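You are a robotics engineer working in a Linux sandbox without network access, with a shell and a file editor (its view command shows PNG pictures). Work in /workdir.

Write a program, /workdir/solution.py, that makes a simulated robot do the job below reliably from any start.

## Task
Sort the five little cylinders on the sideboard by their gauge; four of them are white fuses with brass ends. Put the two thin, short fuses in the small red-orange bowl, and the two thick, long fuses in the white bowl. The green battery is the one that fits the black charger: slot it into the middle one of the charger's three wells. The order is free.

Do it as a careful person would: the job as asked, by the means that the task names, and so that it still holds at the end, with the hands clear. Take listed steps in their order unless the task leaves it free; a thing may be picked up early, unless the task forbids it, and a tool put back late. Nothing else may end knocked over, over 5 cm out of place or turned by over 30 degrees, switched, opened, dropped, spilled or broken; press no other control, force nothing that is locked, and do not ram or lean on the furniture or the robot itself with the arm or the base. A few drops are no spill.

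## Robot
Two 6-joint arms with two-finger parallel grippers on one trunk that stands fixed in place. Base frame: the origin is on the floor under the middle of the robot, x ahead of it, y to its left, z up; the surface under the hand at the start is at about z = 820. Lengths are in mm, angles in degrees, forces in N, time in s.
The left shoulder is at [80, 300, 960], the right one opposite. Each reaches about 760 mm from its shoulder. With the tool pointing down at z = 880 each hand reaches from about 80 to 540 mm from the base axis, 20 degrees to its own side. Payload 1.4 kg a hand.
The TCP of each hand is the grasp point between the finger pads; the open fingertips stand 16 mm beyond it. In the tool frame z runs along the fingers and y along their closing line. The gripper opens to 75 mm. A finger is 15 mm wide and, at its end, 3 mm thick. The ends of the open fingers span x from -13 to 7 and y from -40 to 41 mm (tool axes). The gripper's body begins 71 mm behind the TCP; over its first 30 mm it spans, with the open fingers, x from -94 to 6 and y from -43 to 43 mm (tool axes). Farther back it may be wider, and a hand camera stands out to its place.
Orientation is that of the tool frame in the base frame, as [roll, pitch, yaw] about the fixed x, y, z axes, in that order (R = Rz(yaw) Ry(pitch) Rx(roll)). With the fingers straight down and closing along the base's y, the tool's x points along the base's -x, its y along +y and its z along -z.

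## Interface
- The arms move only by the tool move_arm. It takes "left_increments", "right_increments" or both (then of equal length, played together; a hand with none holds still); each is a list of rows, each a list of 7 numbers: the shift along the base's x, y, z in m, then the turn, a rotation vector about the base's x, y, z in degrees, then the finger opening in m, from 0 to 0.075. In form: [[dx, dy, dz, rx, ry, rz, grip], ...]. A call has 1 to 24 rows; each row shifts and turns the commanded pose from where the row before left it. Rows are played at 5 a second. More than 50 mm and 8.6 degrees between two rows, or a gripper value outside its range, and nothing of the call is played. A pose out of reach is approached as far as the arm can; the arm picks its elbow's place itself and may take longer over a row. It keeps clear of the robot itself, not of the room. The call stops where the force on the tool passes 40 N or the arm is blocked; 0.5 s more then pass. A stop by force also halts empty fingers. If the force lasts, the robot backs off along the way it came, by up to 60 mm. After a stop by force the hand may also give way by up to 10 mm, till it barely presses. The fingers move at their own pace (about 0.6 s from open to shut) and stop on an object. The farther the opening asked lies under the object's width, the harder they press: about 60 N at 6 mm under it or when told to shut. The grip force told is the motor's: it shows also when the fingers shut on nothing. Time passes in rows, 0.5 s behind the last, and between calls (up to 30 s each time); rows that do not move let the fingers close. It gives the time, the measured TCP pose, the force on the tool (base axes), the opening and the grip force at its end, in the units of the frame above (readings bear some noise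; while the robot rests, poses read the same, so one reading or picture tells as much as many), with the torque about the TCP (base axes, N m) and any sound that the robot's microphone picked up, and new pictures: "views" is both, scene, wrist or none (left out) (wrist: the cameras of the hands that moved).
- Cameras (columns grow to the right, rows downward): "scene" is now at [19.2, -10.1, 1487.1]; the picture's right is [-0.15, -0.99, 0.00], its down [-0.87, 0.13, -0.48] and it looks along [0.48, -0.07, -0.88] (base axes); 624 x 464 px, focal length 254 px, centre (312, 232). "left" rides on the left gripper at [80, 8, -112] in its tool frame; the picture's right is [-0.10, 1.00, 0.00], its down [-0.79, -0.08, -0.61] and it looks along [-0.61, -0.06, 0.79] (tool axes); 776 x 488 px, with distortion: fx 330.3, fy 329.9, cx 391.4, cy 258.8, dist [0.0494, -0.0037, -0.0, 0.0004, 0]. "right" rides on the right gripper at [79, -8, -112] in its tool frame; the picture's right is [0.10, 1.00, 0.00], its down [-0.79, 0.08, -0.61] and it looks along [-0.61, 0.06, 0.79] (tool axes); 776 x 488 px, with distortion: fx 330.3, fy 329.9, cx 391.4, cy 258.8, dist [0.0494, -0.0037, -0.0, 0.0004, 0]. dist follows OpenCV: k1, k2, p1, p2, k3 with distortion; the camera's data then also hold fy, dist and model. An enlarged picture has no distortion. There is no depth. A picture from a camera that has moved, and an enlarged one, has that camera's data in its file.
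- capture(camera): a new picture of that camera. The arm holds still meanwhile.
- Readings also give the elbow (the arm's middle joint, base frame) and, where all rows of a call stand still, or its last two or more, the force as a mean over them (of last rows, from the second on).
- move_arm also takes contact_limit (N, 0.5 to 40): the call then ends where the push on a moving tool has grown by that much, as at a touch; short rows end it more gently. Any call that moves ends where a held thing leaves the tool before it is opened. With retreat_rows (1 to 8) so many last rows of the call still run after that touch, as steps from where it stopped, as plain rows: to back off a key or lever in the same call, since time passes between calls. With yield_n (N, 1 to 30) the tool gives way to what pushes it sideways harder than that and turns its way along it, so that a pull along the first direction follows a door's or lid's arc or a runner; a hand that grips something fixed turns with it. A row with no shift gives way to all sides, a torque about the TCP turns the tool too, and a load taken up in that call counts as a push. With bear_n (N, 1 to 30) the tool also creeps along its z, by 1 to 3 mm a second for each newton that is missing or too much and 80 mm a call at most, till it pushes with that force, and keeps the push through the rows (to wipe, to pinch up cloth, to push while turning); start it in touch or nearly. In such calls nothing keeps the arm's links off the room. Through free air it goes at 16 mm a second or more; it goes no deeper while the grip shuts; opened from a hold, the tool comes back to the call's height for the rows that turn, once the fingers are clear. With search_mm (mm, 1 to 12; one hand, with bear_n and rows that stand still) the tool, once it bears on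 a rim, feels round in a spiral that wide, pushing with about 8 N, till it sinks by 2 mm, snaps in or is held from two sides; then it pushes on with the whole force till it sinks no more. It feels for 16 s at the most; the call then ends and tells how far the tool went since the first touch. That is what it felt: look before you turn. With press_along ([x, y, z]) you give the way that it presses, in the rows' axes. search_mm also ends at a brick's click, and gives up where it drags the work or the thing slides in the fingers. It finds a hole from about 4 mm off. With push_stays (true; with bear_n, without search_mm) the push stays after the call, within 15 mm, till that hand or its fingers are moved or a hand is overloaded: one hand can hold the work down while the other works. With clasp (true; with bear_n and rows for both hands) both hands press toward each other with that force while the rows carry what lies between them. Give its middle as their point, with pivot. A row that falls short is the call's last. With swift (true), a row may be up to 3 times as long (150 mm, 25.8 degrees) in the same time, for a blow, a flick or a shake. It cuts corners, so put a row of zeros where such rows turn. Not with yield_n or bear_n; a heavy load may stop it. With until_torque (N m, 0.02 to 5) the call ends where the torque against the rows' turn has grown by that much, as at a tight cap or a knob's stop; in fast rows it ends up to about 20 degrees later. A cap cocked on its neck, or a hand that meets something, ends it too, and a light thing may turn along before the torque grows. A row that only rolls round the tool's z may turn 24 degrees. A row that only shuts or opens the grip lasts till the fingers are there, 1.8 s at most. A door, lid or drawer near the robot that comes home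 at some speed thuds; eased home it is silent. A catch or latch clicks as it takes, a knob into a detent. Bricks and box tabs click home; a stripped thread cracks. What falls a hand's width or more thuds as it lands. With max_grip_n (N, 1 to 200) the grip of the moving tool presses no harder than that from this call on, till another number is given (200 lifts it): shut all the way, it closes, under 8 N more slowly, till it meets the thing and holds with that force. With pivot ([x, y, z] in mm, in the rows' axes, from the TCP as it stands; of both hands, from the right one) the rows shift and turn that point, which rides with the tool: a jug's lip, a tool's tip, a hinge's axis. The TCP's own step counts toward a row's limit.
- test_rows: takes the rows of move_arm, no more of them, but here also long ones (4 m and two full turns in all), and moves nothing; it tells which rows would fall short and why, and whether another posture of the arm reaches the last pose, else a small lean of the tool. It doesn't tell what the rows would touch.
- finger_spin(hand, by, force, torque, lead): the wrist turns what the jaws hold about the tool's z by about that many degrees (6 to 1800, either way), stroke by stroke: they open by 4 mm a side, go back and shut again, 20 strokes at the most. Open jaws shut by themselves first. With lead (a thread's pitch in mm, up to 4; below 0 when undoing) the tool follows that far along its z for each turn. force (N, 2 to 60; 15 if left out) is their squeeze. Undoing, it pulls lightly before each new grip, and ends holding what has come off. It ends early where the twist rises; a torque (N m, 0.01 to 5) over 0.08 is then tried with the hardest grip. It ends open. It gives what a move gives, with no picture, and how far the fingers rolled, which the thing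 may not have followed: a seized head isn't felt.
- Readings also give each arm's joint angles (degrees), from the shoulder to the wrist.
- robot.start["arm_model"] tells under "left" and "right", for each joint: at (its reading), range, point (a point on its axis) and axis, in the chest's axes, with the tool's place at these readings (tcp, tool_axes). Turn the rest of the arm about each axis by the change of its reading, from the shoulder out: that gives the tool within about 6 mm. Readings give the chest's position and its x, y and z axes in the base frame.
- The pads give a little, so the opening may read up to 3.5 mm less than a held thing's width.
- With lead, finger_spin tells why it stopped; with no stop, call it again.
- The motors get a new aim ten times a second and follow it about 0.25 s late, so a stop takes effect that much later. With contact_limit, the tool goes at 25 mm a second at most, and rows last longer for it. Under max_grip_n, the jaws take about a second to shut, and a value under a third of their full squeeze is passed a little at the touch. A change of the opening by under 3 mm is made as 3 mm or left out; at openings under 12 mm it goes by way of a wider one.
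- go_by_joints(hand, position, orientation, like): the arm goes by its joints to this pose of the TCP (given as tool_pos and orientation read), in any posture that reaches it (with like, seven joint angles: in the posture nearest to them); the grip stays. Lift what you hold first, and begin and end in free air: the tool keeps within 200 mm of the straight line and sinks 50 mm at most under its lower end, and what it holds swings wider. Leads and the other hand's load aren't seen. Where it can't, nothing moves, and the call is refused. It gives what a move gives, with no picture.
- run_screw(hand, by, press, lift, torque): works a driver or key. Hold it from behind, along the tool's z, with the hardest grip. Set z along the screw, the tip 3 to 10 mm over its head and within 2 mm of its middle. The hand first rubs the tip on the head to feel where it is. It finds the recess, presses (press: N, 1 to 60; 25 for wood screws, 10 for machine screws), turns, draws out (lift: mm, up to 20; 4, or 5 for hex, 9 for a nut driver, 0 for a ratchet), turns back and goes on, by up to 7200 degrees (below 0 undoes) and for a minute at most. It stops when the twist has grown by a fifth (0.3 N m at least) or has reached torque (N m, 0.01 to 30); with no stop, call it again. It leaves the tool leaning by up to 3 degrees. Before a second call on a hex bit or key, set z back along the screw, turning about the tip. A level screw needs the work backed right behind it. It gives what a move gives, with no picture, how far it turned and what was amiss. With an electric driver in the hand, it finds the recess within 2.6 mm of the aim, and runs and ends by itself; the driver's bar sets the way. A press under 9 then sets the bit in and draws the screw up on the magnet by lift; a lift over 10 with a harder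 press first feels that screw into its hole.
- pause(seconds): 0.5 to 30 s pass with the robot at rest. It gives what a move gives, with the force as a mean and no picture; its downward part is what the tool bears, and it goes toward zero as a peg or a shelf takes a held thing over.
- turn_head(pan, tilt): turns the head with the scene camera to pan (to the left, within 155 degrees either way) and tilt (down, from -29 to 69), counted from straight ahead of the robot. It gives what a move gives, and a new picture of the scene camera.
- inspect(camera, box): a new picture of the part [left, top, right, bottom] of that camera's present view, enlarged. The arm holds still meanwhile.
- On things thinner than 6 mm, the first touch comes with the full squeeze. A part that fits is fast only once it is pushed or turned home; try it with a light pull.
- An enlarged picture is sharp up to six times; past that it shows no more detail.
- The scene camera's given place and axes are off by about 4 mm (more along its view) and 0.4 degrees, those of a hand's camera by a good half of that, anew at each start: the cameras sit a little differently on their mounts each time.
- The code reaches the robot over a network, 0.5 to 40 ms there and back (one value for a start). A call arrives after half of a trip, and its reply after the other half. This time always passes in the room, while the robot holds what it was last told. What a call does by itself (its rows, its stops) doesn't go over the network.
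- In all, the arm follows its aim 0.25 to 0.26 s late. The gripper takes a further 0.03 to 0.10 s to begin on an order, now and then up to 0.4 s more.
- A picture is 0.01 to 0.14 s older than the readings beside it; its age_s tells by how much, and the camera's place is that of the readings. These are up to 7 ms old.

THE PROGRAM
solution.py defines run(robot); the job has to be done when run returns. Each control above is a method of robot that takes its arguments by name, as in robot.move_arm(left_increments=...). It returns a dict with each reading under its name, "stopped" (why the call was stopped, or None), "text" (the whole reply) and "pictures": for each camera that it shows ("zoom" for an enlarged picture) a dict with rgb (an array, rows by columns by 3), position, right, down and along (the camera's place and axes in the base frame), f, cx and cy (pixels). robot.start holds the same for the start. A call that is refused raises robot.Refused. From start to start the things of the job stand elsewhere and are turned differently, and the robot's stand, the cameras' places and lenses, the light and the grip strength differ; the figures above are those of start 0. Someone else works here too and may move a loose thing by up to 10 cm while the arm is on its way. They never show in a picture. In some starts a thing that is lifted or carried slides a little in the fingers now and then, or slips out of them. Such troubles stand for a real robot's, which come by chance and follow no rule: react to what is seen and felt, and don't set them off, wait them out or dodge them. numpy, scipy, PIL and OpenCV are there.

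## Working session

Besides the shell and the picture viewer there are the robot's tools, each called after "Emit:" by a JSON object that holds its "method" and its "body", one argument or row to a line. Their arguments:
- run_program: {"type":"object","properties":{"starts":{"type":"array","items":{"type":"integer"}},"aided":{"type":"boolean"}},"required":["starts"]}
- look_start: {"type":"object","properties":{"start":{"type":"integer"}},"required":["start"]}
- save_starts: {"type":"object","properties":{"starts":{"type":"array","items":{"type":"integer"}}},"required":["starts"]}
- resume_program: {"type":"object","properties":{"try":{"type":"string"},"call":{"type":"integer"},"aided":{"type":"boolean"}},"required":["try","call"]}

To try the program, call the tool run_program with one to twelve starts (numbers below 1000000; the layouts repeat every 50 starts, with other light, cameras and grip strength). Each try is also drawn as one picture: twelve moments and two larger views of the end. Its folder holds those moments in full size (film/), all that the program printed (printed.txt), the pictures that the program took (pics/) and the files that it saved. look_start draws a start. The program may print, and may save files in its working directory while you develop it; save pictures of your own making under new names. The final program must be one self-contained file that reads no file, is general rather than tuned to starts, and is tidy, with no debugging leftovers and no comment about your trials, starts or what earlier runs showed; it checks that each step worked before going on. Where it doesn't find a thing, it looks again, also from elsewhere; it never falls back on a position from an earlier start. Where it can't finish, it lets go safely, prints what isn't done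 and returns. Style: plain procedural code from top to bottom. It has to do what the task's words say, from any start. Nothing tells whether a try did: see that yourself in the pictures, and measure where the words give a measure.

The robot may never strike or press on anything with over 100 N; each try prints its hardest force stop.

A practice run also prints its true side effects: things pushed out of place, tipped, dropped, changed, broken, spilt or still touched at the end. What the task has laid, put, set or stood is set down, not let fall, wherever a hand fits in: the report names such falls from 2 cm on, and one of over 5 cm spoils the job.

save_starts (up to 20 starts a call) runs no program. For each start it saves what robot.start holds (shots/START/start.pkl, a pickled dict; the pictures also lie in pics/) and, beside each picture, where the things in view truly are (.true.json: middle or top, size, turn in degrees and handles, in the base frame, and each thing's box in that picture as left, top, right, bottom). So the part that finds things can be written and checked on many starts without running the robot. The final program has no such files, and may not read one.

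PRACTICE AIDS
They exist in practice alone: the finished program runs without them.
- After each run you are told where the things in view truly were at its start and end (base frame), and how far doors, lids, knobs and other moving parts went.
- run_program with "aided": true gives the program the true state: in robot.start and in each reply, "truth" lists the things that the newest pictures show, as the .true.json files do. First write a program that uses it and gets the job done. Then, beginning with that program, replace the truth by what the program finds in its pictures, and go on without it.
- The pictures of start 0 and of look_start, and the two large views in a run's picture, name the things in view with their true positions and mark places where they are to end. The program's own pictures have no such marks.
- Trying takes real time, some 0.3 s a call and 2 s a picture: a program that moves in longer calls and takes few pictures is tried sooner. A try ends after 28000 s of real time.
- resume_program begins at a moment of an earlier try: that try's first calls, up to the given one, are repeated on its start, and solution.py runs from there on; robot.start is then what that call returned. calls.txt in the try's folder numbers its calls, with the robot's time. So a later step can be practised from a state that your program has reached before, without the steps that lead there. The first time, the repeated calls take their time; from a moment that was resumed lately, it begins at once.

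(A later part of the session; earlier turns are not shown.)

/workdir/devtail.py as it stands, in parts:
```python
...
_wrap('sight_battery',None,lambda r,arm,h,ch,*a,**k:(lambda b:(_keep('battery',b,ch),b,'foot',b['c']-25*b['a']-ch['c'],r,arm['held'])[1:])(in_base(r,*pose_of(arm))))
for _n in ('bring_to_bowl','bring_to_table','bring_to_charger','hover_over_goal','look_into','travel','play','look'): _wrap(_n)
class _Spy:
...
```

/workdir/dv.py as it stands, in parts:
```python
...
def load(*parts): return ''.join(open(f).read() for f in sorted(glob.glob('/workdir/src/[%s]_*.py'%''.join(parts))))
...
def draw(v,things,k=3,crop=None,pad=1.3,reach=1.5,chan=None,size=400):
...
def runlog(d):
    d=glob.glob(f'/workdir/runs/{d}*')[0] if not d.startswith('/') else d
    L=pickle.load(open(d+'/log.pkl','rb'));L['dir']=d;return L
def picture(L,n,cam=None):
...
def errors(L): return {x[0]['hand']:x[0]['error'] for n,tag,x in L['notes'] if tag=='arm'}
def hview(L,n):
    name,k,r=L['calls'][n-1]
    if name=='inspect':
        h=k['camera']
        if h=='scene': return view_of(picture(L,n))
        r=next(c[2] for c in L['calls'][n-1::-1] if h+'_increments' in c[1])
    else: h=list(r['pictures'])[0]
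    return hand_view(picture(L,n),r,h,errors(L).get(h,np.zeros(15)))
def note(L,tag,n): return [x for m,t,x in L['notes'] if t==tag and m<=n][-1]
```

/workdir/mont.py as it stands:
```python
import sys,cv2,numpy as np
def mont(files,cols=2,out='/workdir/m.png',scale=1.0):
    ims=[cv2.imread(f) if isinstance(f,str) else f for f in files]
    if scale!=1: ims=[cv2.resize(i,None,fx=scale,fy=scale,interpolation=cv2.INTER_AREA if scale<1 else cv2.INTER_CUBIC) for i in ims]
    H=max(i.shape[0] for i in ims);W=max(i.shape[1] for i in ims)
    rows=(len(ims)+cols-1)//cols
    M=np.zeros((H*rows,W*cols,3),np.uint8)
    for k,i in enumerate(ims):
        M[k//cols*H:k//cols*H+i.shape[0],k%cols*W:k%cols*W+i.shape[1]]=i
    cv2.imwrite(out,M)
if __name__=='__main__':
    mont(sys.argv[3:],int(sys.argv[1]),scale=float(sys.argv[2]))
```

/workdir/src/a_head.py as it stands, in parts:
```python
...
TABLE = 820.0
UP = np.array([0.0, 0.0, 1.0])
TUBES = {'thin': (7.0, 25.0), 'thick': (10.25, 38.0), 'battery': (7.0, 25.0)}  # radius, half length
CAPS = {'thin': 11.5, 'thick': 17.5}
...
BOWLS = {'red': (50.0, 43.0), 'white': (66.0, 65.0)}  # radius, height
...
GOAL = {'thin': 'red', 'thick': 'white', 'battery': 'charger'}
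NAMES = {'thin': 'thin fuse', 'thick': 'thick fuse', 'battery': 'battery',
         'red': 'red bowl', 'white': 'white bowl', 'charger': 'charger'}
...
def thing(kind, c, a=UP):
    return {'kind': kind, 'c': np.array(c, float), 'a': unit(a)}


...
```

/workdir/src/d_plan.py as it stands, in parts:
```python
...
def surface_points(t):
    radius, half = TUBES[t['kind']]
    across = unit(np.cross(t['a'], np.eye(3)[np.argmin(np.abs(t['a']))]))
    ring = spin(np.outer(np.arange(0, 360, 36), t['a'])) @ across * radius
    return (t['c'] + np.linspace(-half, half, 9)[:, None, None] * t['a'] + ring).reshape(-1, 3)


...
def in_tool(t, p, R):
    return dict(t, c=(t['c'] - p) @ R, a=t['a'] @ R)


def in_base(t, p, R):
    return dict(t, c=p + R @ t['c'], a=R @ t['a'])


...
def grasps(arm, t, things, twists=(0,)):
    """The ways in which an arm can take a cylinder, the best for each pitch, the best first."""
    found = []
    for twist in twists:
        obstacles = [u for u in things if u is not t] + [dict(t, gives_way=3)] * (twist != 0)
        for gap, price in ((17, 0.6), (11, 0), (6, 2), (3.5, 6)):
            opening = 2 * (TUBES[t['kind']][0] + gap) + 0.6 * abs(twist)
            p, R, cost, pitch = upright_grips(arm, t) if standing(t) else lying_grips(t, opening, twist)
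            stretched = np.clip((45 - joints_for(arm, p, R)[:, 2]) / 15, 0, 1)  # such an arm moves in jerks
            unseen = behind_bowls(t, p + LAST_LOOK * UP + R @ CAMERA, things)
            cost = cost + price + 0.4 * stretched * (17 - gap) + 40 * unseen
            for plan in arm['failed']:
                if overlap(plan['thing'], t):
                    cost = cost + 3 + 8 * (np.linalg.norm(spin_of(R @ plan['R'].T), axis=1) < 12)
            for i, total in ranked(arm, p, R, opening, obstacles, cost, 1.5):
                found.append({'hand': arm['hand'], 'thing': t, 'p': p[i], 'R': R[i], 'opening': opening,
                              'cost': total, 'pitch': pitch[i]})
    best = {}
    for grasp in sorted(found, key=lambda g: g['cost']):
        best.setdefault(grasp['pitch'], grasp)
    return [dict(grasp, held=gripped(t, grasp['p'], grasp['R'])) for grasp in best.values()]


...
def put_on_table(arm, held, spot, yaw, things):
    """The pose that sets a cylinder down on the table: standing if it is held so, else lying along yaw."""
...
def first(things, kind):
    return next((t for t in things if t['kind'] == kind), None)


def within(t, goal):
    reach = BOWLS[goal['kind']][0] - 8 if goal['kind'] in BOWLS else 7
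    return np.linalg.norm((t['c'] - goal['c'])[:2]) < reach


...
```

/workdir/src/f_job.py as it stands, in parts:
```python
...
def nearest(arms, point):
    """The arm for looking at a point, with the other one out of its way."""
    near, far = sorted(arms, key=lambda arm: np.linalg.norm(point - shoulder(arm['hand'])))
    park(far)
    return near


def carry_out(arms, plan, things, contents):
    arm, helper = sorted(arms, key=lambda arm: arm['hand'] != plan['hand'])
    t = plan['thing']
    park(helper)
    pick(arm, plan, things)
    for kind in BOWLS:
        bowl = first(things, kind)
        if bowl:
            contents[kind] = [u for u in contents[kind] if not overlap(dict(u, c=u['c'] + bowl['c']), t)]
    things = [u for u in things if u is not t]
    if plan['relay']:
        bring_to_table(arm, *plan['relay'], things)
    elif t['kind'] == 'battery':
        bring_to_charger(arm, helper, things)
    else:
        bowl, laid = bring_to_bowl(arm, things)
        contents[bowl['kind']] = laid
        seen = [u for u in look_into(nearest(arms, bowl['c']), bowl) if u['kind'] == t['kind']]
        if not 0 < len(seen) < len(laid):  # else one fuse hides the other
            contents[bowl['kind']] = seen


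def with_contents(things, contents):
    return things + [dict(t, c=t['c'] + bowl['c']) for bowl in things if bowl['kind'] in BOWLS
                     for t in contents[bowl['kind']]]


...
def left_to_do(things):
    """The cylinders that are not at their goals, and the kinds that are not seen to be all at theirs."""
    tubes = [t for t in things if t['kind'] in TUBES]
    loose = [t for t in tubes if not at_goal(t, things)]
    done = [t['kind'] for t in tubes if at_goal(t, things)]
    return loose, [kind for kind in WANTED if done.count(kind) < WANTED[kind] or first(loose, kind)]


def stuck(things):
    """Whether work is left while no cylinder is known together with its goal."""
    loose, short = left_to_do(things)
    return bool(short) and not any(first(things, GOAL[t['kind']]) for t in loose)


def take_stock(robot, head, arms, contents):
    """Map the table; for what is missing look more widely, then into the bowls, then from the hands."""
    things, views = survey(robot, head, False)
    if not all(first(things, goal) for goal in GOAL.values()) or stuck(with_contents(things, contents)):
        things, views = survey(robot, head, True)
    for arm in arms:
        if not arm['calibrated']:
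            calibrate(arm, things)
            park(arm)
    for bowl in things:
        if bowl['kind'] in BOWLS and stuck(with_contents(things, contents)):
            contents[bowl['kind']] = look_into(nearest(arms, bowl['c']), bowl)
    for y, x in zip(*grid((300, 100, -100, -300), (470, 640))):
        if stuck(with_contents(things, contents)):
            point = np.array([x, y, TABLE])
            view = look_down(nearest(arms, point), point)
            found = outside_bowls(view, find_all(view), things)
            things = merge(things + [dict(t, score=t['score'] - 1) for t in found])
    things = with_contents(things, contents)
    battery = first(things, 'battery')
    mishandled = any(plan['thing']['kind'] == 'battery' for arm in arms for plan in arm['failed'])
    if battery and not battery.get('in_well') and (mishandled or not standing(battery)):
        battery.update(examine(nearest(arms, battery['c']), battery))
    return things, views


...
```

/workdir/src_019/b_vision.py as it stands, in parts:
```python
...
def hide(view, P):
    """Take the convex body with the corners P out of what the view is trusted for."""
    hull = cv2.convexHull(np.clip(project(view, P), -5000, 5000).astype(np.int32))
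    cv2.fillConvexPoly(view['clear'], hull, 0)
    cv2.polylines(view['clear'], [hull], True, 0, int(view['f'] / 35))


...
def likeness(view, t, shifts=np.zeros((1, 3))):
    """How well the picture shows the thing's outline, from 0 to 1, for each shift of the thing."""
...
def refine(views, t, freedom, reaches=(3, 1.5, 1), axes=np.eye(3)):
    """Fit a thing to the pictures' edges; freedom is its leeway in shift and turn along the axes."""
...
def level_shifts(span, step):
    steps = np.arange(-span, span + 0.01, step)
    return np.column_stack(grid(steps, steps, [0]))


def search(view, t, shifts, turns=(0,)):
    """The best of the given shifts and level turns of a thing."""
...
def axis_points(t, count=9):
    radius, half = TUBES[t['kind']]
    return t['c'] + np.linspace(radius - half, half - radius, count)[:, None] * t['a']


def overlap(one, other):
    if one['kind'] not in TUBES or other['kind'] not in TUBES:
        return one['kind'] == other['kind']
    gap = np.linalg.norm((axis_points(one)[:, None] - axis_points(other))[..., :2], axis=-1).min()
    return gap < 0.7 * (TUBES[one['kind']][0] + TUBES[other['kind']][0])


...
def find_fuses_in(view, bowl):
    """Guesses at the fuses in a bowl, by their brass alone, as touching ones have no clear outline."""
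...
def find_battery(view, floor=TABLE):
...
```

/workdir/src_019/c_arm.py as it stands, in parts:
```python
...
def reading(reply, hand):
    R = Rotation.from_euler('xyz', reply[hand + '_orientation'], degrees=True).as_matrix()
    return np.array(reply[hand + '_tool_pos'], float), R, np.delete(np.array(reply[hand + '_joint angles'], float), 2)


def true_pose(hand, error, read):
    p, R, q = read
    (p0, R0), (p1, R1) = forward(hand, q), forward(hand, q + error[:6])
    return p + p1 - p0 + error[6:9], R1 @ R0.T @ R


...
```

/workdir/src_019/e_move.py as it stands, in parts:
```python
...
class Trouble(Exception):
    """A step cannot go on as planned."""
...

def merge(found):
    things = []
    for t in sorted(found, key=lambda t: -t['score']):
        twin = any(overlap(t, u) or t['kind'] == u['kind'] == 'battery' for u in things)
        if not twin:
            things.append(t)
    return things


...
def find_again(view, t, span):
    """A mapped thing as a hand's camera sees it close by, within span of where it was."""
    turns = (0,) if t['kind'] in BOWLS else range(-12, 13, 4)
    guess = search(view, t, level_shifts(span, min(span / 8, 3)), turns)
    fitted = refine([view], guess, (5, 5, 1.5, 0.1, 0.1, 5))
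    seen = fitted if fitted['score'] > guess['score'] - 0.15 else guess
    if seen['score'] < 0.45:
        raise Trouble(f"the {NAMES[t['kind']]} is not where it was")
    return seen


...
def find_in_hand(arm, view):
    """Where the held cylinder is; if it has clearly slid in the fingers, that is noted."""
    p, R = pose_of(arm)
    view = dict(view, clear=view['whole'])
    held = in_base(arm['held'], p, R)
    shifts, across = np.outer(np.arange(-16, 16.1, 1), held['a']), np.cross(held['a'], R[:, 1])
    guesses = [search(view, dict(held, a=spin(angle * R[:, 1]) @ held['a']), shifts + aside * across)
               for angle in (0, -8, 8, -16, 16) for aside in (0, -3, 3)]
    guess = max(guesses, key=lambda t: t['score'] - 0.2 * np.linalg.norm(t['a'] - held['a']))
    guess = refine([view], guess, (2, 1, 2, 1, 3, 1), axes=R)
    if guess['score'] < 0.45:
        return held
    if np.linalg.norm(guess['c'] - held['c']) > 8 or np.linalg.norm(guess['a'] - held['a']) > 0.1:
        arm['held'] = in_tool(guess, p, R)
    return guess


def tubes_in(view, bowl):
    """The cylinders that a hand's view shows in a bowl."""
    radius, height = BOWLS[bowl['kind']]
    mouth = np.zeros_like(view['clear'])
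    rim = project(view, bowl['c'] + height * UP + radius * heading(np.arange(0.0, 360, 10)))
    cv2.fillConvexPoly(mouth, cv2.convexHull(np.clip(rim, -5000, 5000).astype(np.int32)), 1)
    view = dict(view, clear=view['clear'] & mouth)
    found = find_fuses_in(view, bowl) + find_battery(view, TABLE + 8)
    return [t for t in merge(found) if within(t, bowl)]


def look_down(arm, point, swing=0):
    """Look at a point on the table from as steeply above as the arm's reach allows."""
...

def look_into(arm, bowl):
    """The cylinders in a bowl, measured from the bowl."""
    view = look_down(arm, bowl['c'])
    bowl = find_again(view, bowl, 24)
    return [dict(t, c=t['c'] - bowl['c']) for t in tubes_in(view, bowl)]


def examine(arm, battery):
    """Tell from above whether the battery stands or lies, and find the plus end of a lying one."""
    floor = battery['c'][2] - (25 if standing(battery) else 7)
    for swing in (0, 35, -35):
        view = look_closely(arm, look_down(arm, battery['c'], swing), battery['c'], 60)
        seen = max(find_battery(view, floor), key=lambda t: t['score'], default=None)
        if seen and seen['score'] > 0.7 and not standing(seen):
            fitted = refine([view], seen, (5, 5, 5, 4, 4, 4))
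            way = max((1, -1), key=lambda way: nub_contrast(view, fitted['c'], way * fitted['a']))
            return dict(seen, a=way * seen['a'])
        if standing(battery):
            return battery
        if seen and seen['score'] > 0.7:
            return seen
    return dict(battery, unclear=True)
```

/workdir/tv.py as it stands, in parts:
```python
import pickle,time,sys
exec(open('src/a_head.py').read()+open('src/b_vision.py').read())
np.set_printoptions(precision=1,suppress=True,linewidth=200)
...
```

```bash
cd /workdir && for s in 101 127; do echo == $s; grep -E "choose|TROUBLE|pick |STOP|SOUND" runs/022_start$s/out.txt | cut -c1-260; done; echo == 121; grep -E "tubes_in|set_down" runs/022_start121/out.txt | cut -c1-200
```

```text
== 101
 42  choose {hand=right thing=<battery [577.8 -66.1 845.0] [0.00 -0.00 1.00] 0.88> p=[574.6 -67.5 863.0] opening=36.00 cost=2.54 pitch=60.00 held=<battery [13.9 0.00 12.0] [-0.87 -0.00 -0.50] > put_cost=2.33 relay=None}
 54  pick <battery [13.4 -0.00 11.7] [-0.87 -0.00 -0.50] > 12.50
 90  choose {hand=right thing=<thin [518.6 -57.5 827.0] [0.53 -0.85 -0.00] 0.72> p=[517.2 -57.2 839.7] opening=36.00 cost=3.24 pitch=10.00 held=<thin [1.3 -0.00 12.8] [0.98 -0.00 -0.17] > put_cost=1.18 relay=None}
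108  pick <thin [-0.50 0.00 12.3] [0.98 0.00 -0.17] > 12.70
127  choose {hand=right thing=<thin [465.7 89.5 827.0] [-0.39 0.92 -0.00] 0.89> p=[466.7 84.4 839.5] opening=36.00 cost=6.28 pitch=40.00 held=<thin [4.2 0.00 12.9] [0.77 0.00 -0.64] > put_cost=3.02 relay=None}
133 !! TROUBLE in find_again the thin fuse is not where it was
139  choose {hand=left thing=<thin [512.4 21.7 827.0] [0.43 -0.90 -0.00] 0.81> p=[511.0 24.5 838.5] opening=36.00 cost=8.65 pitch=25.00 held=<thin [2.0 -0.00 11.7] [0.91 -0.00 -0.42] > relay=([508.0 0.00 820.0] 3.81)}
153  pick <thin [3.4 0.00 10.0] [0.90 -0.00 -0.43] > 12.50
172  choose {hand=left thing=<thick [604.5 117.2 830.2] [0.39 0.92 -0.00] 0.91> p=[600.5 116.3 842.8] opening=32.50 cost=12.66 pitch=20.00 held=<thick [2.2 0.00 13.1] [0.94 -0.00 -0.34] > put_cost=0.00 relay=None}
186  pick <thick [1.7 0.00 11.8] [0.94 0.00 -0.34] > 19.20
202  choose {hand=right thing=<thick [633.0 -139.8 830.2] [-0.10 1.00 -0.00] 1.00> p=[630.2 -144.5 842.5] opening=32.50 cost=21.32 pitch=35.00 held=<thick [3.6 -0.00 13.0] [0.82 -0.00 -0.57] > relay=([508.0 70.0 820.0] 62.82)}
211   STOP stopped in row 1 (right hand): the force on the tool changed by as much as was asked; the commanded pose now lies on the row's line, as far along as the tool got ()
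213   STOP stopped in row 6 (right hand): the held thing left the tool; the commanded pose is now the measured one ()
213 !! TROUBLE in play the thick fuse is not in the fingers
219  choose {hand=right thing=<thick [638.8 -140.0 830.2] [0.07 -1.00 0.00] 1.00> p=[636.5 -144.6 837.7] opening=72.50 cost=18.29 pitch=40.00 held=<thick [0.93 -0.00 9.0] [0.77 -0.00 -0.64] > relay=([508.0 70.0 820.0] 62.82)}
237  pick <thick [1.2 0.00 7.5] [0.76 -0.00 -0.64] > 19.20
239 !! TROUBLE in bring_to_table the free place on the table is out of reach
256  choose {hand=right thing=<thick [643.2 -137.1 830.2] [0.44 0.90 0.00] 1.00> p=[636.1 -146.8 842.3] opening=42.50 cost=20.03 pitch=30.00 held=<thick [-4.1 -0.00 16.5] [0.87 -0.00 -0.50] > relay=([508.0 70.0 820.0] 62.82)}
272  pick <thick [-3.4 0.00 14.7] [0.86 0.00 -0.50] > 19.20
286  choose {hand=left thing=<thick [507.6 68.1 830.2] [0.45 0.89 -0.00] 0.77> p=[506.0 66.9 840.3] opening=42.50 cost=2.24 pitch=15.00 held=<thick [0.96 -0.00 10.2] [0.97 -0.00 -0.26] > put_cost=1.31 relay=None}
302  pick <thick [0.71 -0.00 9.6] [0.97 -0.00 -0.26] > 19.20
335  choose {hand=right thing=<thin [506.0 7.1 827.0] [1.00 0.06 -0.00] -0.06> p=[502.9 6.9 838.5] opening=36.00 cost=3.95 pitch=25.00 held=<thin [2.0 0.00 11.7] [0.91 -0.00 -0.42] > put_cost=3.35 relay=None}
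352  pick <thin [2.5 0.00 10.4] [0.91 -0.00 -0.42] > 12.50
== 127
 42  choose {hand=left thing=<battery [558.8 -49.8 845.0] [0.00 -0.00 1.00] 0.91> p=[556.0 -47.8 863.0] opening=36.00 cost=2.58 pitch=60.00 held=<battery [13.9 0.00 12.0] [-0.87 0.00 -0.50] > put_cost=2.37 relay=None}
 55  pick <battery [14.0 -0.00 11.4] [-0.87 0.00 -0.50] > 12.90
 97  choose {hand=right thing=<thin [527.2 -217.6 827.0] [0.20 0.98 -0.00] 0.93> p=[526.5 -221.3 838.4] opening=36.00 cost=2.51 pitch=30.00 held=<thin [2.4 0.00 11.7] [0.87 -0.00 -0.50] > put_cost=1.71 relay=None}
112  pick <thin [3.1 -0.00 10.2] [0.86 -0.00 -0.51] > 12.50
127  choose {hand=right thing=<thin [476.4 31.0 827.0] [-0.76 0.65 0.00] 0.79> p=[472.7 32.6 840.1] opening=36.00 cost=5.53 pitch=30.00 held=<thin [3.3 0.00 13.3] [0.87 -0.00 -0.50] > put_cost=2.68 relay=None}
142  pick <thin [2.9 0.00 12.7] [0.86 0.00 -0.50] > 12.50
162  choose {hand=right thing=<thick [602.4 64.7 830.2] [-0.21 -0.98 -0.00] 0.98> p=[600.4 58.8 838.7] opening=42.50 cost=8.45 pitch=50.00 held=<thick [2.5 0.00 10.2] [0.64 0.00 -0.77] > relay=([520.0 0.00 820.0] -33.11)}
168 !! TROUBLE in find_again the thick fuse is not where it was
175  choose {hand=left thing=<thick [602.4 64.6 830.2] [-0.21 -0.98 -0.00] 0.98> p=[599.8 68.4 842.8] opening=32.50 cost=9.89 pitch=25.00 held=<thick [2.7 -0.00 13.1] [0.91 -0.00 -0.42] > put_cost=0.00 relay=None}
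181 !! TROUBLE in find_again the thick fuse is not where it was
188  choose {hand=left thing=<thick [563.2 145.2 830.2] [0.03 1.00 0.00] 0.98> p=[563.3 148.3 838.4] opening=42.50 cost=0.60 pitch=25.00 held=<thick [0.62 -0.00 8.8] [0.91 -0.00 -0.42] > put_cost=0.00 relay=None}
204  pick <thick [-0.04 -0.00 8.0] [0.91 0.00 -0.42] > 19.10
222  choose {hand=right thing=<thick [648.8 -90.8 830.2] [0.12 0.99 -0.00] 0.95> p=[644.0 -102.8 842.5] opening=32.50 cost=20.39 pitch=35.00 held=<thick [-2.9 0.00 17.6] [0.82 0.00 -0.57] > relay=([520.0 0.00 820.0] -3.11)}
240  pick <thick [-3.3 0.00 16.4] [0.82 0.00 -0.58] > 19.10
260  choose {hand=left thing=<thick [521.4 1.6 830.2] [-1.00 0.01 0.00] 0.72> p=[519.0 1.6 838.4] opening=42.50 cost=2.65 pitch=20.00 held=<thick [0.51 0.00 8.5] [0.94 0.00 -0.34] > put_cost=2.25 relay=None}
277  pick <thick [1.6 0.00 7.0] [0.94 -0.00 -0.34] > 19.50
== 121
108  tubes_in ()
108 >set_down <thick [469.8 287.5 840.9] [-1.00 0.03 -0.00] > [0.50 -0.02 -0.87]
118  tubes_in (<thick [1.5 1.5 20.5] [1.00 0.00 0.00] 1.00>)
141  tubes_in ()
141 >set_down <thin [459.8 -246.4 837.0] [-0.99 -0.13 -0.00] > [0.17 0.02 -0.99]
151  tubes_in (<thin [0.00 0.00 14.0] [0.99 0.10 0.00] 0.94>)
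176  tubes_in (<thick [3.0 0.00 20.5] [1.00 0.00 0.00] 0.99>)
176 >set_down <thick [469.3 264.0 847.8] [-1.00 -0.00 0.00] > [0.35 -0.16 -0.92]
185  tubes_in (<thick [1.5 -19.5 20.5] [1.00 0.00 0.00] 0.96> <thick [1.5 9.0 20.5] [-0.99 0.10 0.00] 0.94>)
206  tubes_in ()
206 >set_down <thin [483.0 -245.0 853.3] [-0.36 0.93 -0.00] > [0.48 -0.63 -0.60]
221  tubes_in (<thin [1.5 9.0 14.0] [0.91 0.41 0.00] 0.55>)
```

```bash
cd /workdir && cat > z1.py <<'E'
from dv import *
L=runlog('022_start127')
t=min([u for u in note(L,'survey',162)[0] if u['kind']=='thick'],key=lambda u:abs(u['c'][1]-64))
ims=[]
for n in (165,168):
    v=hview(L,n)
    g=search(v,t,level_shifts(20,2.5),range(-12,13,4))
    print(n,g['c'],g['score'])
    ims+= [draw(v,[g],crop=t,pad=2.2,reach=0,size=300),draw(v,[g],crop=t,pad=2.2,reach=0,chan='brass',size=300)]
for d,n in (('022_start104',224),('022_start121',221)):
    L=runlog(d);v=hview(L,n);b,r=note(L,'tubes_in',n)
    ims+=[draw(v,r,crop=b,pad=1.0,reach=0,size=300),draw(v,[],crop=b,pad=1.0,reach=0,chan='brass',size=300)]
mont(ims,4)
E
python3 z1.py; sed -n '/^162 /,/^175 /p' runs/022_start127/out.txt | cut -c1-150 | sed -n 3,8p;  sed -n '/^219 /,/^239 /p' runs/022_start101/out.txt | cut -c1-150 | tail -5
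```

```text
165 [599.9  69.7 830.2] 0.6010214293047671
168 [599.9  77.2 830.2] 0.4622843555431935
165  find_again <thick [600.1 68.8 829.7] [-0.21 -0.98 0.00] 0.61> d [-2.3 4.1 -0.55]
167  sink (38.00) [0.70 1.4 40.3] [0.00 -0.03 0.20] lead [1.7 -0.68 -6.7] F [-10.1 -5.5 1.1]
168 !! TROUBLE in find_again the thick fuse is not where it was
175  survey (<battery [710.3 19.7 857.0] [0.00 0.00 1.00] 1.90> <thick [602.4 64.6 830.2] [-0.21 -0.98 -0.00] 0.98> <thick [648.7 -90.8 830.2] [0.12 0
232  sink (0) [-0.15 0.89 2.8] [0.00 -0.22 0.07] lead [2.4 1.7 -3.3] F [-10.7 -0.30 -0.80]
233  sink (0) [1.6 0.91 2.2] [0.12 -0.44 0.13] lead [0.88 0.80 -5.6] F [-14.2 -2.3 -1.00]
234  sink (0) [1.9 0.62 1.6] [0.12 -0.44 0.03] lead [-0.94 0.19 -7.2] F [6.1 0.80 3.5]
237  pick <thick [1.2 0.00 7.5] [0.76 -0.00 -0.64] > 19.20
239 >find_in_hand <thick [1.2 0.00 7.5] [0.76 -0.00 -0.64] >
```

View /workdir/m.png

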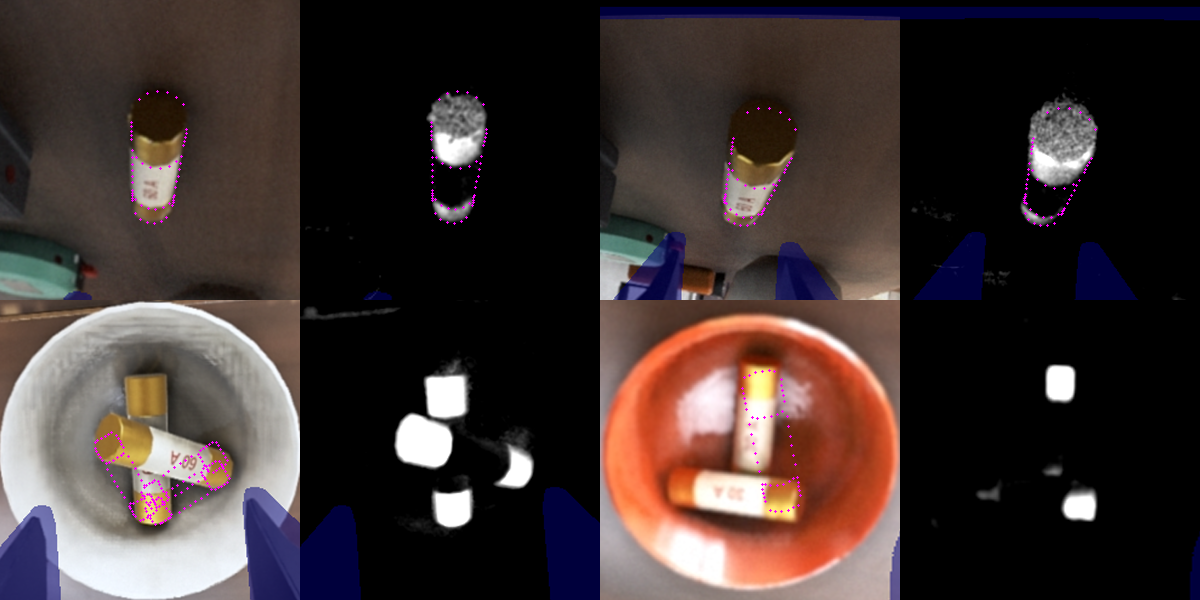

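```bash
cd /workdir && cat > z2.py <<'E'
from dv import *
for d in sorted(glob.glob('runs/0[12][0-9]_start*')):
    if not os.path.exists(d+'/log.pkl') or int(d[5:8])<15: continue
    out=open(d+'/out.txt').read().split('\n')
    for l in out:
        if 'TROUBLE in find_again' in l and 'fuse' in l:
            L=runlog('/workdir/'+d);n=int(l.split()[0])
            m,ch=[(int(x.split()[0]),x) for x in out if ' choose ' in x and int(x.split()[0])<=n][-1]
            c=np.array([float(x) for x in ch.split('thing=<')[1].split('[')[1].split(']')[0].split()])
            t=min(note(L,'survey',m)[0],key=lambda u:np.linalg.norm(u['c']-c))
            ag=[x[1] for k,tag,x in L['notes'] if tag=='again' and m<k<n]
            if ag: t=ag[-1]
            b=[x for k,tag,x in L['notes'] if tag=='survey' and k>n][0][0]
            moved=min([np.linalg.norm(c-u['c']) for u in b if u['kind']==t['kind']]+[999])
            v=hview(L,n);span=8 if ag else 20
            sh=level_shifts(span,min(span/8,3))
            g=search(v,t,sh,range(-12,13,4));f=refine([v],g,(5,5,1.5,.1,.1,5))
            g2=search(v,t,np.vstack([sh+z*UP for z in (-3,0,3)]),range(-12,13,4));f2=refine([v],g2,(5,5,1.5,.1,.1,5))
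            print(d[5:],n,'close' if ag else 'far','moved %.0f'%moved,'%.2f %.2f | %.2f %.2f'%(g['score'],f['score'],g2['score'],f2['score']),f2['c']-t['c'])
L=runlog('022_start101');E_=errors(L)
arm={'hand':'right','error':E_['right'],'failed':[]}
things=[t for t in note(L,'survey',219)[0] if np.linalg.norm(t['c']-[638.8,-140,830])>5]
held=thing('thick',[1.2,0,7.5],[.76,0,-.64])
for turn in (0,-15,15,-30,30):
    p=put_on_table(arm,held,np.array([508.,70,820]),62.82+turn,things);print(turn,p and round(p['cost'],1))
E
python3 z2.py
```

```text
015_start22 103 close moved 81 0.04 0.04 | 0.04 0.04 [-8. -8. -3.]
015_start28 188 close moved 97 0.04 0.04 | 0.04 0.04 [-8. -8. -3.]
016_start65 135 close moved 73 0.05 0.05 | 0.05 0.05 [-7.  0. -3.]
016_start66 136 close moved 58 0.04 0.04 | 0.04 0.04 [-8. -8. -3.]
016_start73 168 close moved 67 0.04 0.04 | 0.04 0.04 [-8. -8. -3.]
018_start23 129 close moved 94 0.04 0.04 | 0.04 0.04 [-8. -8. -3.]
021_start44 138 close moved 0 0.11 0.11 | 0.12 0.11 [ 4.3 -6.1 -3.1]
021_start44 179 far moved 0 0.11 0.11 | 0.11 0.11 [-2.9 -1.7 -3.2]
021_start44 190 close moved 0 0.12 0.12 | 0.13 0.12 [ 5.1 -5.7 -3.2]
022_start101 133 close moved 82 0.06 0.04 | 0.06 0.04 [-6.8 -7.   0.2]
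022_start119 137 close moved 65 0.04 0.04 | 0.04 0.04 [-8. -8. -3.]
022_start127 168 close moved 0 0.47 0.44 | 0.52 0.50 [-0.6 -0.4  2.6]
022_start127 181 close moved 90 0.04 0.04 | 0.04 0.04 [-8. -8. -3.]
0 0.3
-15 0.3
15 0.3
-30 0.3
30 0.3
```

```bash
cd /workdir && sed -n '/^239 /,/^256 /p' runs/022_start101/out.txt | cut -c1-150 | head -14; cat > z1.py <<'E'
from dv import *
L=runlog('022_start101')
v=hview(L,239);g=note(L,'inhand',239)[0]
name,k,r=L['calls'][238]
p,R=true_pose('right',errors(L)['right'],reading(r,'right'))
h=in_base(thing('thick',[1.2,0,7.5],[.76,0,-.64]),p,R)
v['clear']=v['whole']
print(in_tool(g,p,R),likeness(v,h),[L['calls'][n][2]['right_gripper_width'] for n in range(234,241)])
mont([draw(v,[g],crop=h,pad=2.2,reach=0,size=350),draw(v,[h],crop=h,pad=2.2,reach=0,size=350),draw(hview(L,[n+1 for n in range(220,237) if L['calls'][n][2]['pictures']][-1]),[],k=0.7)],3)
E
python3 z1.py
```

```text
239 >find_in_hand <thick [1.2 0.00 7.5] [0.76 -0.00 -0.64] >
239  find_in_hand <thick [5.6 0.91 10.2] [0.53 0.00 -0.85] 0.58>
239 !! TROUBLE in bring_to_table the free place on the table is out of reach
239 >set_down <thick [637.7 -142.7 823.4] [-0.42 -0.85 0.31] 0.58> [0.29 0.58 -0.76]
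241  centre_over [-21.9 -6.9 104.2] [-0.51 -0.10 -0.65]
242  sink (30) [-2.9 -0.14 24.7] [0.04 0.98 -0.01] lead [4.3 1.5 4.2] F [7.5 1.3 0.50]
243  sink (8) [-1.1 1.4 2.3] [0.05 0.55 0.16] lead [5.3 0.12 9.9] F [14.7 1.6 -0.50]
244  sink (0) [0.12 0.01 1.8] [0.21 -0.26 0.06] lead [5.2 0.13 8.1] F [12.3 0.90 1.1]
245  sink (0) [0.04 -0.69 2.9] [0.08 -0.29 -0.00] lead [5.2 0.84 5.2] F [6.6 0.10 -0.40]
246  sink (0) [3.1 1.3 8.3] [0.22 -0.93 0.02] lead [2.3 -0.35 -3.2] F [-10.5 -1.00 -0.50]
247  sink (0) [2.4 -0.06 2.6] [0.14 -0.40 -0.07] lead [0.05 -0.25 -5.9] F [-2.3 0.20 1.00]
248  sink (0) [2.0 0.71 0.93] [0.20 -0.51 -0.04] lead [-1.9 -0.94 -6.9] F [14.5 1.5 2.5]
256  survey (<battery [697.2 -30.4 857.0] [0.00 0.00 1.00] 1.91> <thick [643.2 -137.1 830.2] [0.44 0.90 0.00] 1.00> <white [542.2 254.1 820.0] [-0.00 
{'kind': 'thick', 'c': array([ 5.6,  0.9, 10.2]), 'a': array([ 0.5,  0. , -0.8]), 'score': np.float64(0.579239639702481)} [0.3] [19.2, 19.2, 19.2, 19.2, 19.2, 19.2, 19.2]
```

View /workdir/m.png

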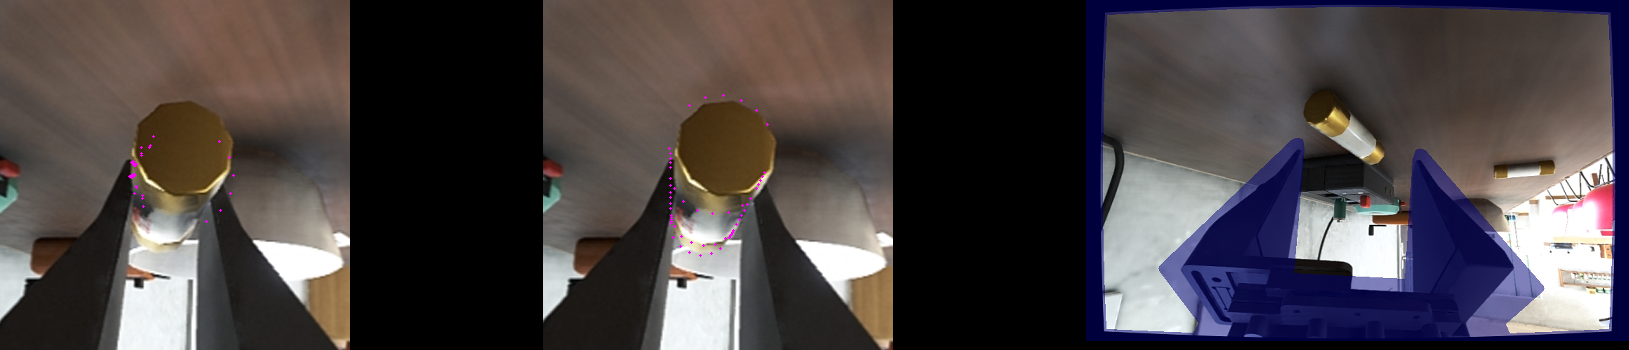

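```bash
cd /workdir && cat > z2.py <<'E'
from dv import *
import re
def parse(l):
    k=l.split('<')[1].split()[0];v=[np.array([float(x) for x in m.split()]) for m in re.findall(r'\[(.*?)\]',l)]
    return thing(k,v[0],v[1])
cases=[]
for d in sorted(glob.glob('runs/0[12][0-9]_start*')):
    if not os.path.exists(d+'/log.pkl') or int(d[5:8])<15: continue
    out=open(d+'/out.txt').read().split('\n');L=None
    for a,b in zip(out,out[1:]):
        if '>find_in_hand' in a and ' find_in_hand' in b:
            L=L or runlog('/workdir/'+d);n=int(a.split()[0])
            cases.append((d,n,parse(a),parse(b)))
pickle.dump(cases,open('ih.pkl','wb'))
print(len(cases));ims=[]
for d,n,h0,h1 in cases:
    if np.linalg.norm(h0['c']-h1['c'])+np.linalg.norm(h0['a']-h1['a'])>0.01:
        L=runlog('/workdir/'+d);name,k,r=L['calls'][n-1];hand=list(r['pictures'])[0]
        v=hview(L,n);v['clear']=v['whole'];p,R=true_pose(hand,errors(L)[hand],reading(r,hand))
        h=in_base(h0,p,R);g=in_base(h1,p,R)
        off=lambda t:np.linalg.norm(np.cross(v['p']-t['c'],t['a']))
        still=refine([v],h,(2,1,2,1,3,1),axes=R)
        print(d[5:],n,h0['kind'],h0['c'],h0['a'],'->',h1['c'],h1['a'],'score %.2f still %.2f'%(likeness(v,g)[0],still['score']),'off %.0f %.0f'%(off(h),off(g)))
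        ims+=[draw(v,[h],crop=h,pad=2,reach=0,size=200),draw(v,[g],crop=h,pad=2,reach=0,size=200)]
mont(ims,6)
E
python3 z2.py
```

```text
205
015_start14 135 thin [ 1.1  0.  11.7] [ 0.9  0.  -0.3] -> [-4.1 -0.2 17.8] [ 0.9 -0.  -0.3] score 0.64 still 0.59 off 90 95
016_start51 245 thick [ 2.9 -0.  12.7] [ 0.8 -0.  -0.6] -> [-1.3  0.7 19.6] [ 0.8  0.  -0.6] score 0.62 still 0.60 off 59 65
016_start53 57 battery [13.4 -0.  11.9] [-0.9  0.  -0.5] -> [12.7  1.2 15.1] [-0.7 -0.  -0.7] score 0.84 still 0.77 off 142 138
016_start53 196 thin [ 3.   0.  10.3] [ 0.9 -0.  -0.5] -> [-2.   0.3 17.4] [ 0.9  0.  -0.5] score 0.53 still 0.54 off 68 73
016_start65 111 thick [2.1 0.  6.9] [ 0.8 -0.  -0.6] -> [-7.4 -1.2 15.3] [ 0.8 -0.  -0.6] score 0.46 still 0.57 off 51 55
016_start65 188 thick [ 1.8 -0.   7.1] [ 0.8  0.  -0.6] -> [10.5 -2.3  3.1] [ 0.6 -0.  -0.8] score 0.48 still 0.54 off 39 19
016_start73 147 thin [ 3.9 -0.   9.7] [ 0.9 -0.  -0.5] -> [-2.5 -1.1 18.1] [ 0.9 -0.  -0.5] score 0.54 still 0.52 off 66 71
018_start53 142 thin [ 2.9  0.  10.3] [ 0.9 -0.  -0.5] -> [-4.1  0.7 18.9] [ 0.9 -0.  -0.5] score 0.46 still 0.46 off 68 74
018_start62 177 thin [ 3.2  0.  12.2] [ 0.8 -0.  -0.6] -> [-3.5  0.1 21.1] [ 0.8  0.  -0.6] score 0.56 still 0.55 off 58 62
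018_start77 109 thin [ 2.6 -0.  10.5] [ 0.9  0.  -0.5] -> [-3.4  0.6 17.8] [ 0.9 -0.  -0.5] score 0.48 still 0.46 off 67 68
022_start101 239 thick [1.2 0.  7.5] [ 0.8 -0.  -0.6] -> [ 5.6  0.9 10.2] [ 0.5  0.  -0.8] score 0.60 still 0.38 off 40 7
022_start94 112 thin [ 2.9 -0.  10.2] [ 0.9  0.  -0.4] -> [-2.2 -0.8 16.7] [ 0.9 -0.  -0.4] score 0.69 still 0.67 off 77 80
```

View /workdir/m.png

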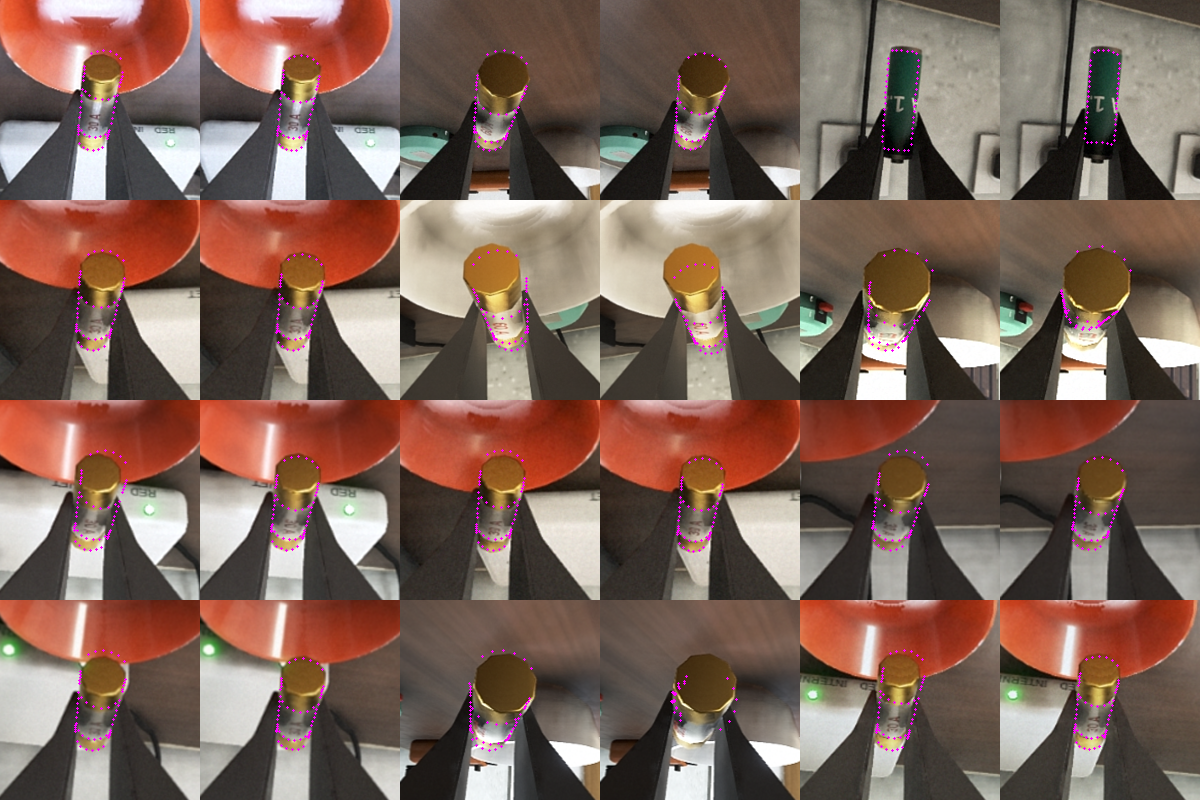

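```bash
cd /workdir && python3 - <<'E'
def sub(p,a,b):
    s=open(p).read();assert s.count(a)==1,(p,a);open(p,'w').write(s.replace(a,b))
sub('src/e_move.py','''    guess = refine([view], guess, (2, 1, 2, 1, 3, 1), axes=R)
    if guess['score'] < 0.45:
        return held
''','''    guess, unmoved = (refine([view], t, (2, 1, 2, 1, 3, 1), axes=R) for t in (guess, held))
    if guess['score'] < unmoved['score'] + 0.1 * (held['kind'] in CAPS):  # a held fuse is seen foreshortened
        guess = unmoved
    end_on = np.linalg.norm(np.cross(view['p'] - guess['c'], guess['a'])) < 2.5 * TUBES[held['kind']][0]
    if end_on or guess['score'] < 0.45:
        return held
''')
sub('src/e_move.py','''    if seen['score'] < 0.45:
        raise Trouble(f"the {NAMES[t['kind']]} is not where it was")''','''    if seen['score'] < (0.45 if t['kind'] in BOWLS else 0.35):
        raise Trouble(f"the {NAMES[t['kind']]} is not where it was")''')
sub('src/e_move.py','''    """The cylinders that a hand's view shows in a bowl."""''','''    """The cylinders that a hand's view shows in a bowl; where caps pair up in two ways, its own kind counts."""''')
sub('src/e_move.py','''    found = find_fuses_in(view, bowl) + find_battery(view, TABLE + 8)
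''','''    found = find_fuses_in(view, bowl) + find_battery(view, TABLE + 8)
    found = [dict(t, score=t['score'] + 0.5 * (GOAL[t['kind']] == bowl['kind'])) for t in found]
''')
sub('src/d_plan.py',"opening = 2 * (TUBES[t['kind']][0] + gap) + 0.6 * abs(twist)","opening = min(2 * (TUBES[t['kind']][0] + gap) + 0.6 * abs(twist), 75.0)")
E
cat > z3.py <<'E'
from dv import *
part=int(sys.argv[1])
import dv
for d,n,h0,h1 in pickle.load(open('ih.pkl','rb'))[part::2]:
    L=runlog('/workdir/'+d);name,k,r=L['calls'][n-1];hand=list(r['pictures'])[0]
    arm={'hand':hand,'error':errors(L)[hand],'reply':r,'held':h0}
    find_in_hand(arm,hview(L,n))
    if arm['held'] is not h0: print('slid',d[5:],n,h0['kind'],h0['c'],h0['a'],arm['held']['c'],arm['held']['a'])
tot=0
for d in sorted(glob.glob('runs/0[12][0-9]_start*'))[part::2]:
    if not os.path.exists(d+'/log.pkl') or int(d[5:8])<18: continue
    L=runlog('/workdir/'+d)
    for n,tag,x in L['notes']:
        if tag=='tubes_in' and x[1]:
            new=tubes_in(hview(L,n),x[0]);tot+=1
            a,b=[sorted(t['kind'] for t in f) for f in (x[1],new)]
            if a!=b or any(GOAL[k]!=x[0]['kind'] for k in b): print(d[5:],n,x[0]['kind'],a,b)
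print(tot)
E
(python3 z3.py 0 > l0.txt 2>&1 & python3 z3.py 1 > l1.txt 2>&1; wait); cat l0.txt l1.txt
```

```text
018_start51 306 white ['thick'] ['thick', 'thin']
022_start104 224 white ['thin', 'thin', 'thin'] ['thick', 'thin', 'thin']
022_start104 244 white ['thick', 'thin', 'thin'] ['thick', 'thin', 'thin']
022_start112 240 white ['thick'] ['thick', 'thick']
54
slid 016_start53 57 battery [13.4 -0.  11.9] [-0.9  0.  -0.5] [12.7  1.2 15.2] [-0.7 -0.  -0.7]
018_start23 224 white ['thick'] ['thick', 'thick']
018_start59 225 white ['thick', 'thin'] ['thick', 'thin']
021_start41 248 white ['thick'] ['thick', 'thin']
022_start127 279 white ['thick'] ['thick', 'thin']
56
```

```bash
cd /workdir && python3 - <<'E'
def sub(p,a,b):
    s=open(p).read();assert s.count(a)==1,(p,a);open(p,'w').write(s.replace(a,b))
sub('src/b_vision.py','''def overlap(one, other):
''','''def overlap(one, other, count=9):
    """Whether two finds claim the same place; with a count of 2, cylinders do so only by their ends."""
''')
sub('src/b_vision.py',"(axis_points(one)[:, None] - axis_points(other))","(axis_points(one, count)[:, None] - axis_points(other, count))")
sub('src/e_move.py',"def merge(found):","def merge(found, count=9):")
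sub('src/e_move.py',"twin = any(overlap(t, u) or","twin = any(overlap(t, u, count) or")
sub('src/e_move.py',"return [t for t in merge(found) if within(t, bowl)]","return [t for t in merge(found, 2) if within(t, bowl)]")
s=open('src/e_move.py').read()
a=s.index('def look_into');b=s.index('def examine')
open('src/e_move.py','w').write(s[:a]+s[b:])
sub('src/f_job.py','''def carry_out(arms, plan, things, contents):''','''def check_bowl(arms, bowl, contents):
    """Look into a bowl and note the fuses that belong there; gives the other cylinders that seem to be in it."""
    view = look_down(nearest(arms, bowl['c']), bowl['c'])
    seen = find_again(view, bowl, 24)
    inside = [dict(t, c=t['c'] - seen['c']) for t in tubes_in(view, seen)]
    own = [t for t in inside if GOAL[t['kind']] == bowl['kind']]
    if not 0 < len(own) < len(contents[bowl['kind']]):  # else one fuse hides the other
        contents[bowl['kind']] = own
    return [dict(t, c=t['c'] + bowl['c']) for t in inside if GOAL[t['kind']] != bowl['kind']]


def carry_out(arms, plan, things, contents):''')
sub('src/f_job.py','''    for kind in BOWLS:
        bowl = first(things, kind)
        if bowl:
            contents[kind] = [u for u in contents[kind] if not overlap(dict(u, c=u['c'] + bowl['c']), t)]
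''','')
sub('src/f_job.py','''        seen = [u for u in look_into(nearest(arms, bowl['c']), bowl) if u['kind'] == t['kind']]
        if not 0 < len(seen) < len(laid):  # else one fuse hides the other
            contents[bowl['kind']] = seen
''','''        check_bowl(arms, bowl, contents)
''')
sub('src/f_job.py','''    for bowl in things:
        if bowl['kind'] in BOWLS and stuck(with_contents(things, contents)):
            contents[bowl['kind']] = look_into(nearest(arms, bowl['c']), bowl)
''','''    strays = []
    for bowl in things:
        if bowl['kind'] in BOWLS and stuck(with_contents(things, contents)):
            strays += check_bowl(arms, bowl, contents)
''')
sub('src/f_job.py','''    things = with_contents(things, contents)
    battery =''','''    things = with_contents(things, contents)
    if stuck(things):
        things += [t for t in strays if t['kind'] in left_to_do(things)[1]]
    battery =''')
E
sed -i "s/'look_into',/'check_bowl',/" devtail.py
cat > z3.py <<'E'
from dv import *
part=int(sys.argv[1]);tot=0;same=0
for d in sorted(glob.glob('runs/0[12][0-9]_start*'))[part::2]:
    if not os.path.exists(d+'/log.pkl') or int(d[5:8])<15: continue
    L=runlog('/workdir/'+d);out=open(d+'/out.txt').read().split('\n')
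    for n,tag,x in L['notes']:
        if tag=='tubes_in':
            v=hview(L,n);kind=[k for k in CAPS if GOAL[k]==x[0]['kind']][0]
            ih=[y[0] for m,t,y in L['notes'] if t=='inhand' and m==n]
            if ih: hide(v,surface_points(ih[0]))
            laid=sum(1 for a,b in zip(out,out[1:]) if 'tubes_in' in a and '>set_down <'+kind in b and int(a.split()[0])<n)
            new=tubes_in(v,x[0]);tot+=1
            a,b=[sorted(t['kind'] for t in f) for f in (x[1],new)]
            if ih and len(b)<=laid and set(b)<={kind}: continue
            if b!=[kind]*laid or a!=b: print(d[5:],n,'hover' if ih else 'down',x[0]['kind'],laid,a,b)
print(tot)
E
(python3 z3.py 0 > l0.txt 2>&1 & python3 z3.py 1 > l1.txt 2>&1; wait); cat l0.txt l1.txt
```

```text
016_start59 182 down red 2 ['thin'] ['thin', 'thin']
016_start59 283 down red 2 ['thin'] ['thin']
021_start44 172 down red 2 ['thin'] ['thin']
022_start104 224 down white 2 ['thin', 'thin', 'thin'] ['thick', 'thick', 'thin', 'thin']
022_start104 244 down white 2 ['thick', 'thin', 'thin'] ['thick', 'thick', 'thin', 'thin']
022_start121 221 down red 2 ['thin'] ['thin']
150
015_start23 225 down white 1 ['thick', 'thick'] ['thick', 'thick']
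016_start53 207 down red 1 [] []
016_start53 329 down red 2 ['thin'] ['thin']
018_start59 207 down white 1 [] ['thick', 'thin']
018_start59 225 down white 2 ['thick', 'thin'] ['thick', 'thick', 'thin']
021_start41 191 down red 2 ['thin'] ['thin']
022_start101 313 down white 2 ['thick'] ['thick', 'thick']
022_start101 363 down red 2 ['thin'] ['thin']
022_start127 291 down white 2 ['thick'] ['thick', 'thick']
146
```

```bash
cd /workdir && sed -n '/^202  choose/,/^213 !!/p' runs/022_start101/out.txt | cut -c1-170; python3 - <<'E'
from dv import *
L=runlog('022_start101');h='right'
for n in range(209,215):
    name,k,r=L['calls'][n-1]
    inc=k.get(h+'_increments',[])
    print(n,len(inc),1000*np.array(inc)[:,:3].sum(0) if inc else '',r[h+'_tool_pos'],r[h+'_force'],r[h+'_gripper_width'],r[h+'_finger_force'])
E
```

```text
202  choose {hand=right thing=<thick [633.0 -139.8 830.2] [-0.10 1.00 -0.00] 1.00> p=[630.2 -144.5 842.5] opening=32.50 cost=21.32 pitch=35.00 held=<thick [3.6 -0.00 13.0
205  find_again <thick [629.3 -141.4 829.7] [-0.10 1.00 -0.00] 0.82> d [-3.7 -1.6 -0.53]
207  sink (38.00) [0.41 -0.86 42.7] [0.30 -0.01 -0.11] lead [-0.47 2.3 -7.8] F [-2.8 -0.10 0.60]
208  find_again <thick [633.4 -137.9 828.5] [-0.10 1.00 -0.00] 0.85> d [4.1 3.5 -1.2]
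208  centre_over [-3.7 -1.5 42.6] [0.30 -0.01 -0.12]
209  sink (22) [-3.0 -0.13 8.7] [-0.22 1.5 -0.02] lead [2.3 2.4 5.8] F [-7.6 -1.6 -1.8]
210  centre_over [0.30 0.38 6.7] [-0.11 0.30 -0.02]
211   STOP stopped in row 1 (right hand): the force on the tool changed by as much as was asked; the commanded pose now lies on the row's line, as far along as the tool g
211  sink (8) [1.4 -0.21 8.7] [0.01 -0.44 -0.13] lead [0.00 0.00 0.00] F [3.3 0.20 0.20]
213   STOP stopped in row 6 (right hand): the held thing left the tool; the commanded pose is now the measured one ()
213 !! TROUBLE in play the thick fuse is not in the fingers
209 2 [  4.1   1.6 -20.5] [630.1, -141.1, 856.9] [-7.6, -1.6, -1.8] 32.0 0.1
210 1 [3.1 0.1 0.2] [633.5, -140.6, 855.1] [-4.4, -1.7, -0.3] 32.0 0.0
211 1 [-0.2 -0.4 -2.2] [634.7, -141.2, 853.7] [3.3, 0.2, 0.2] 32.0 0.2
212 3 [0. 0. 0.] [635.0, -141.3, 852.1] [8.6, 0.6, 1.8] 18.7 50.5
213 8 [-24.7  -6.3  92.6] [623.6, -144.8, 898.8] [-1.1, 0.5, 0.2] 0.0 38.5
214 4 [-18.   -4.6  45.2] [605.9, -149.1, 940.5] [9.1, 1.2, 3.5] 0.0 38.5
```

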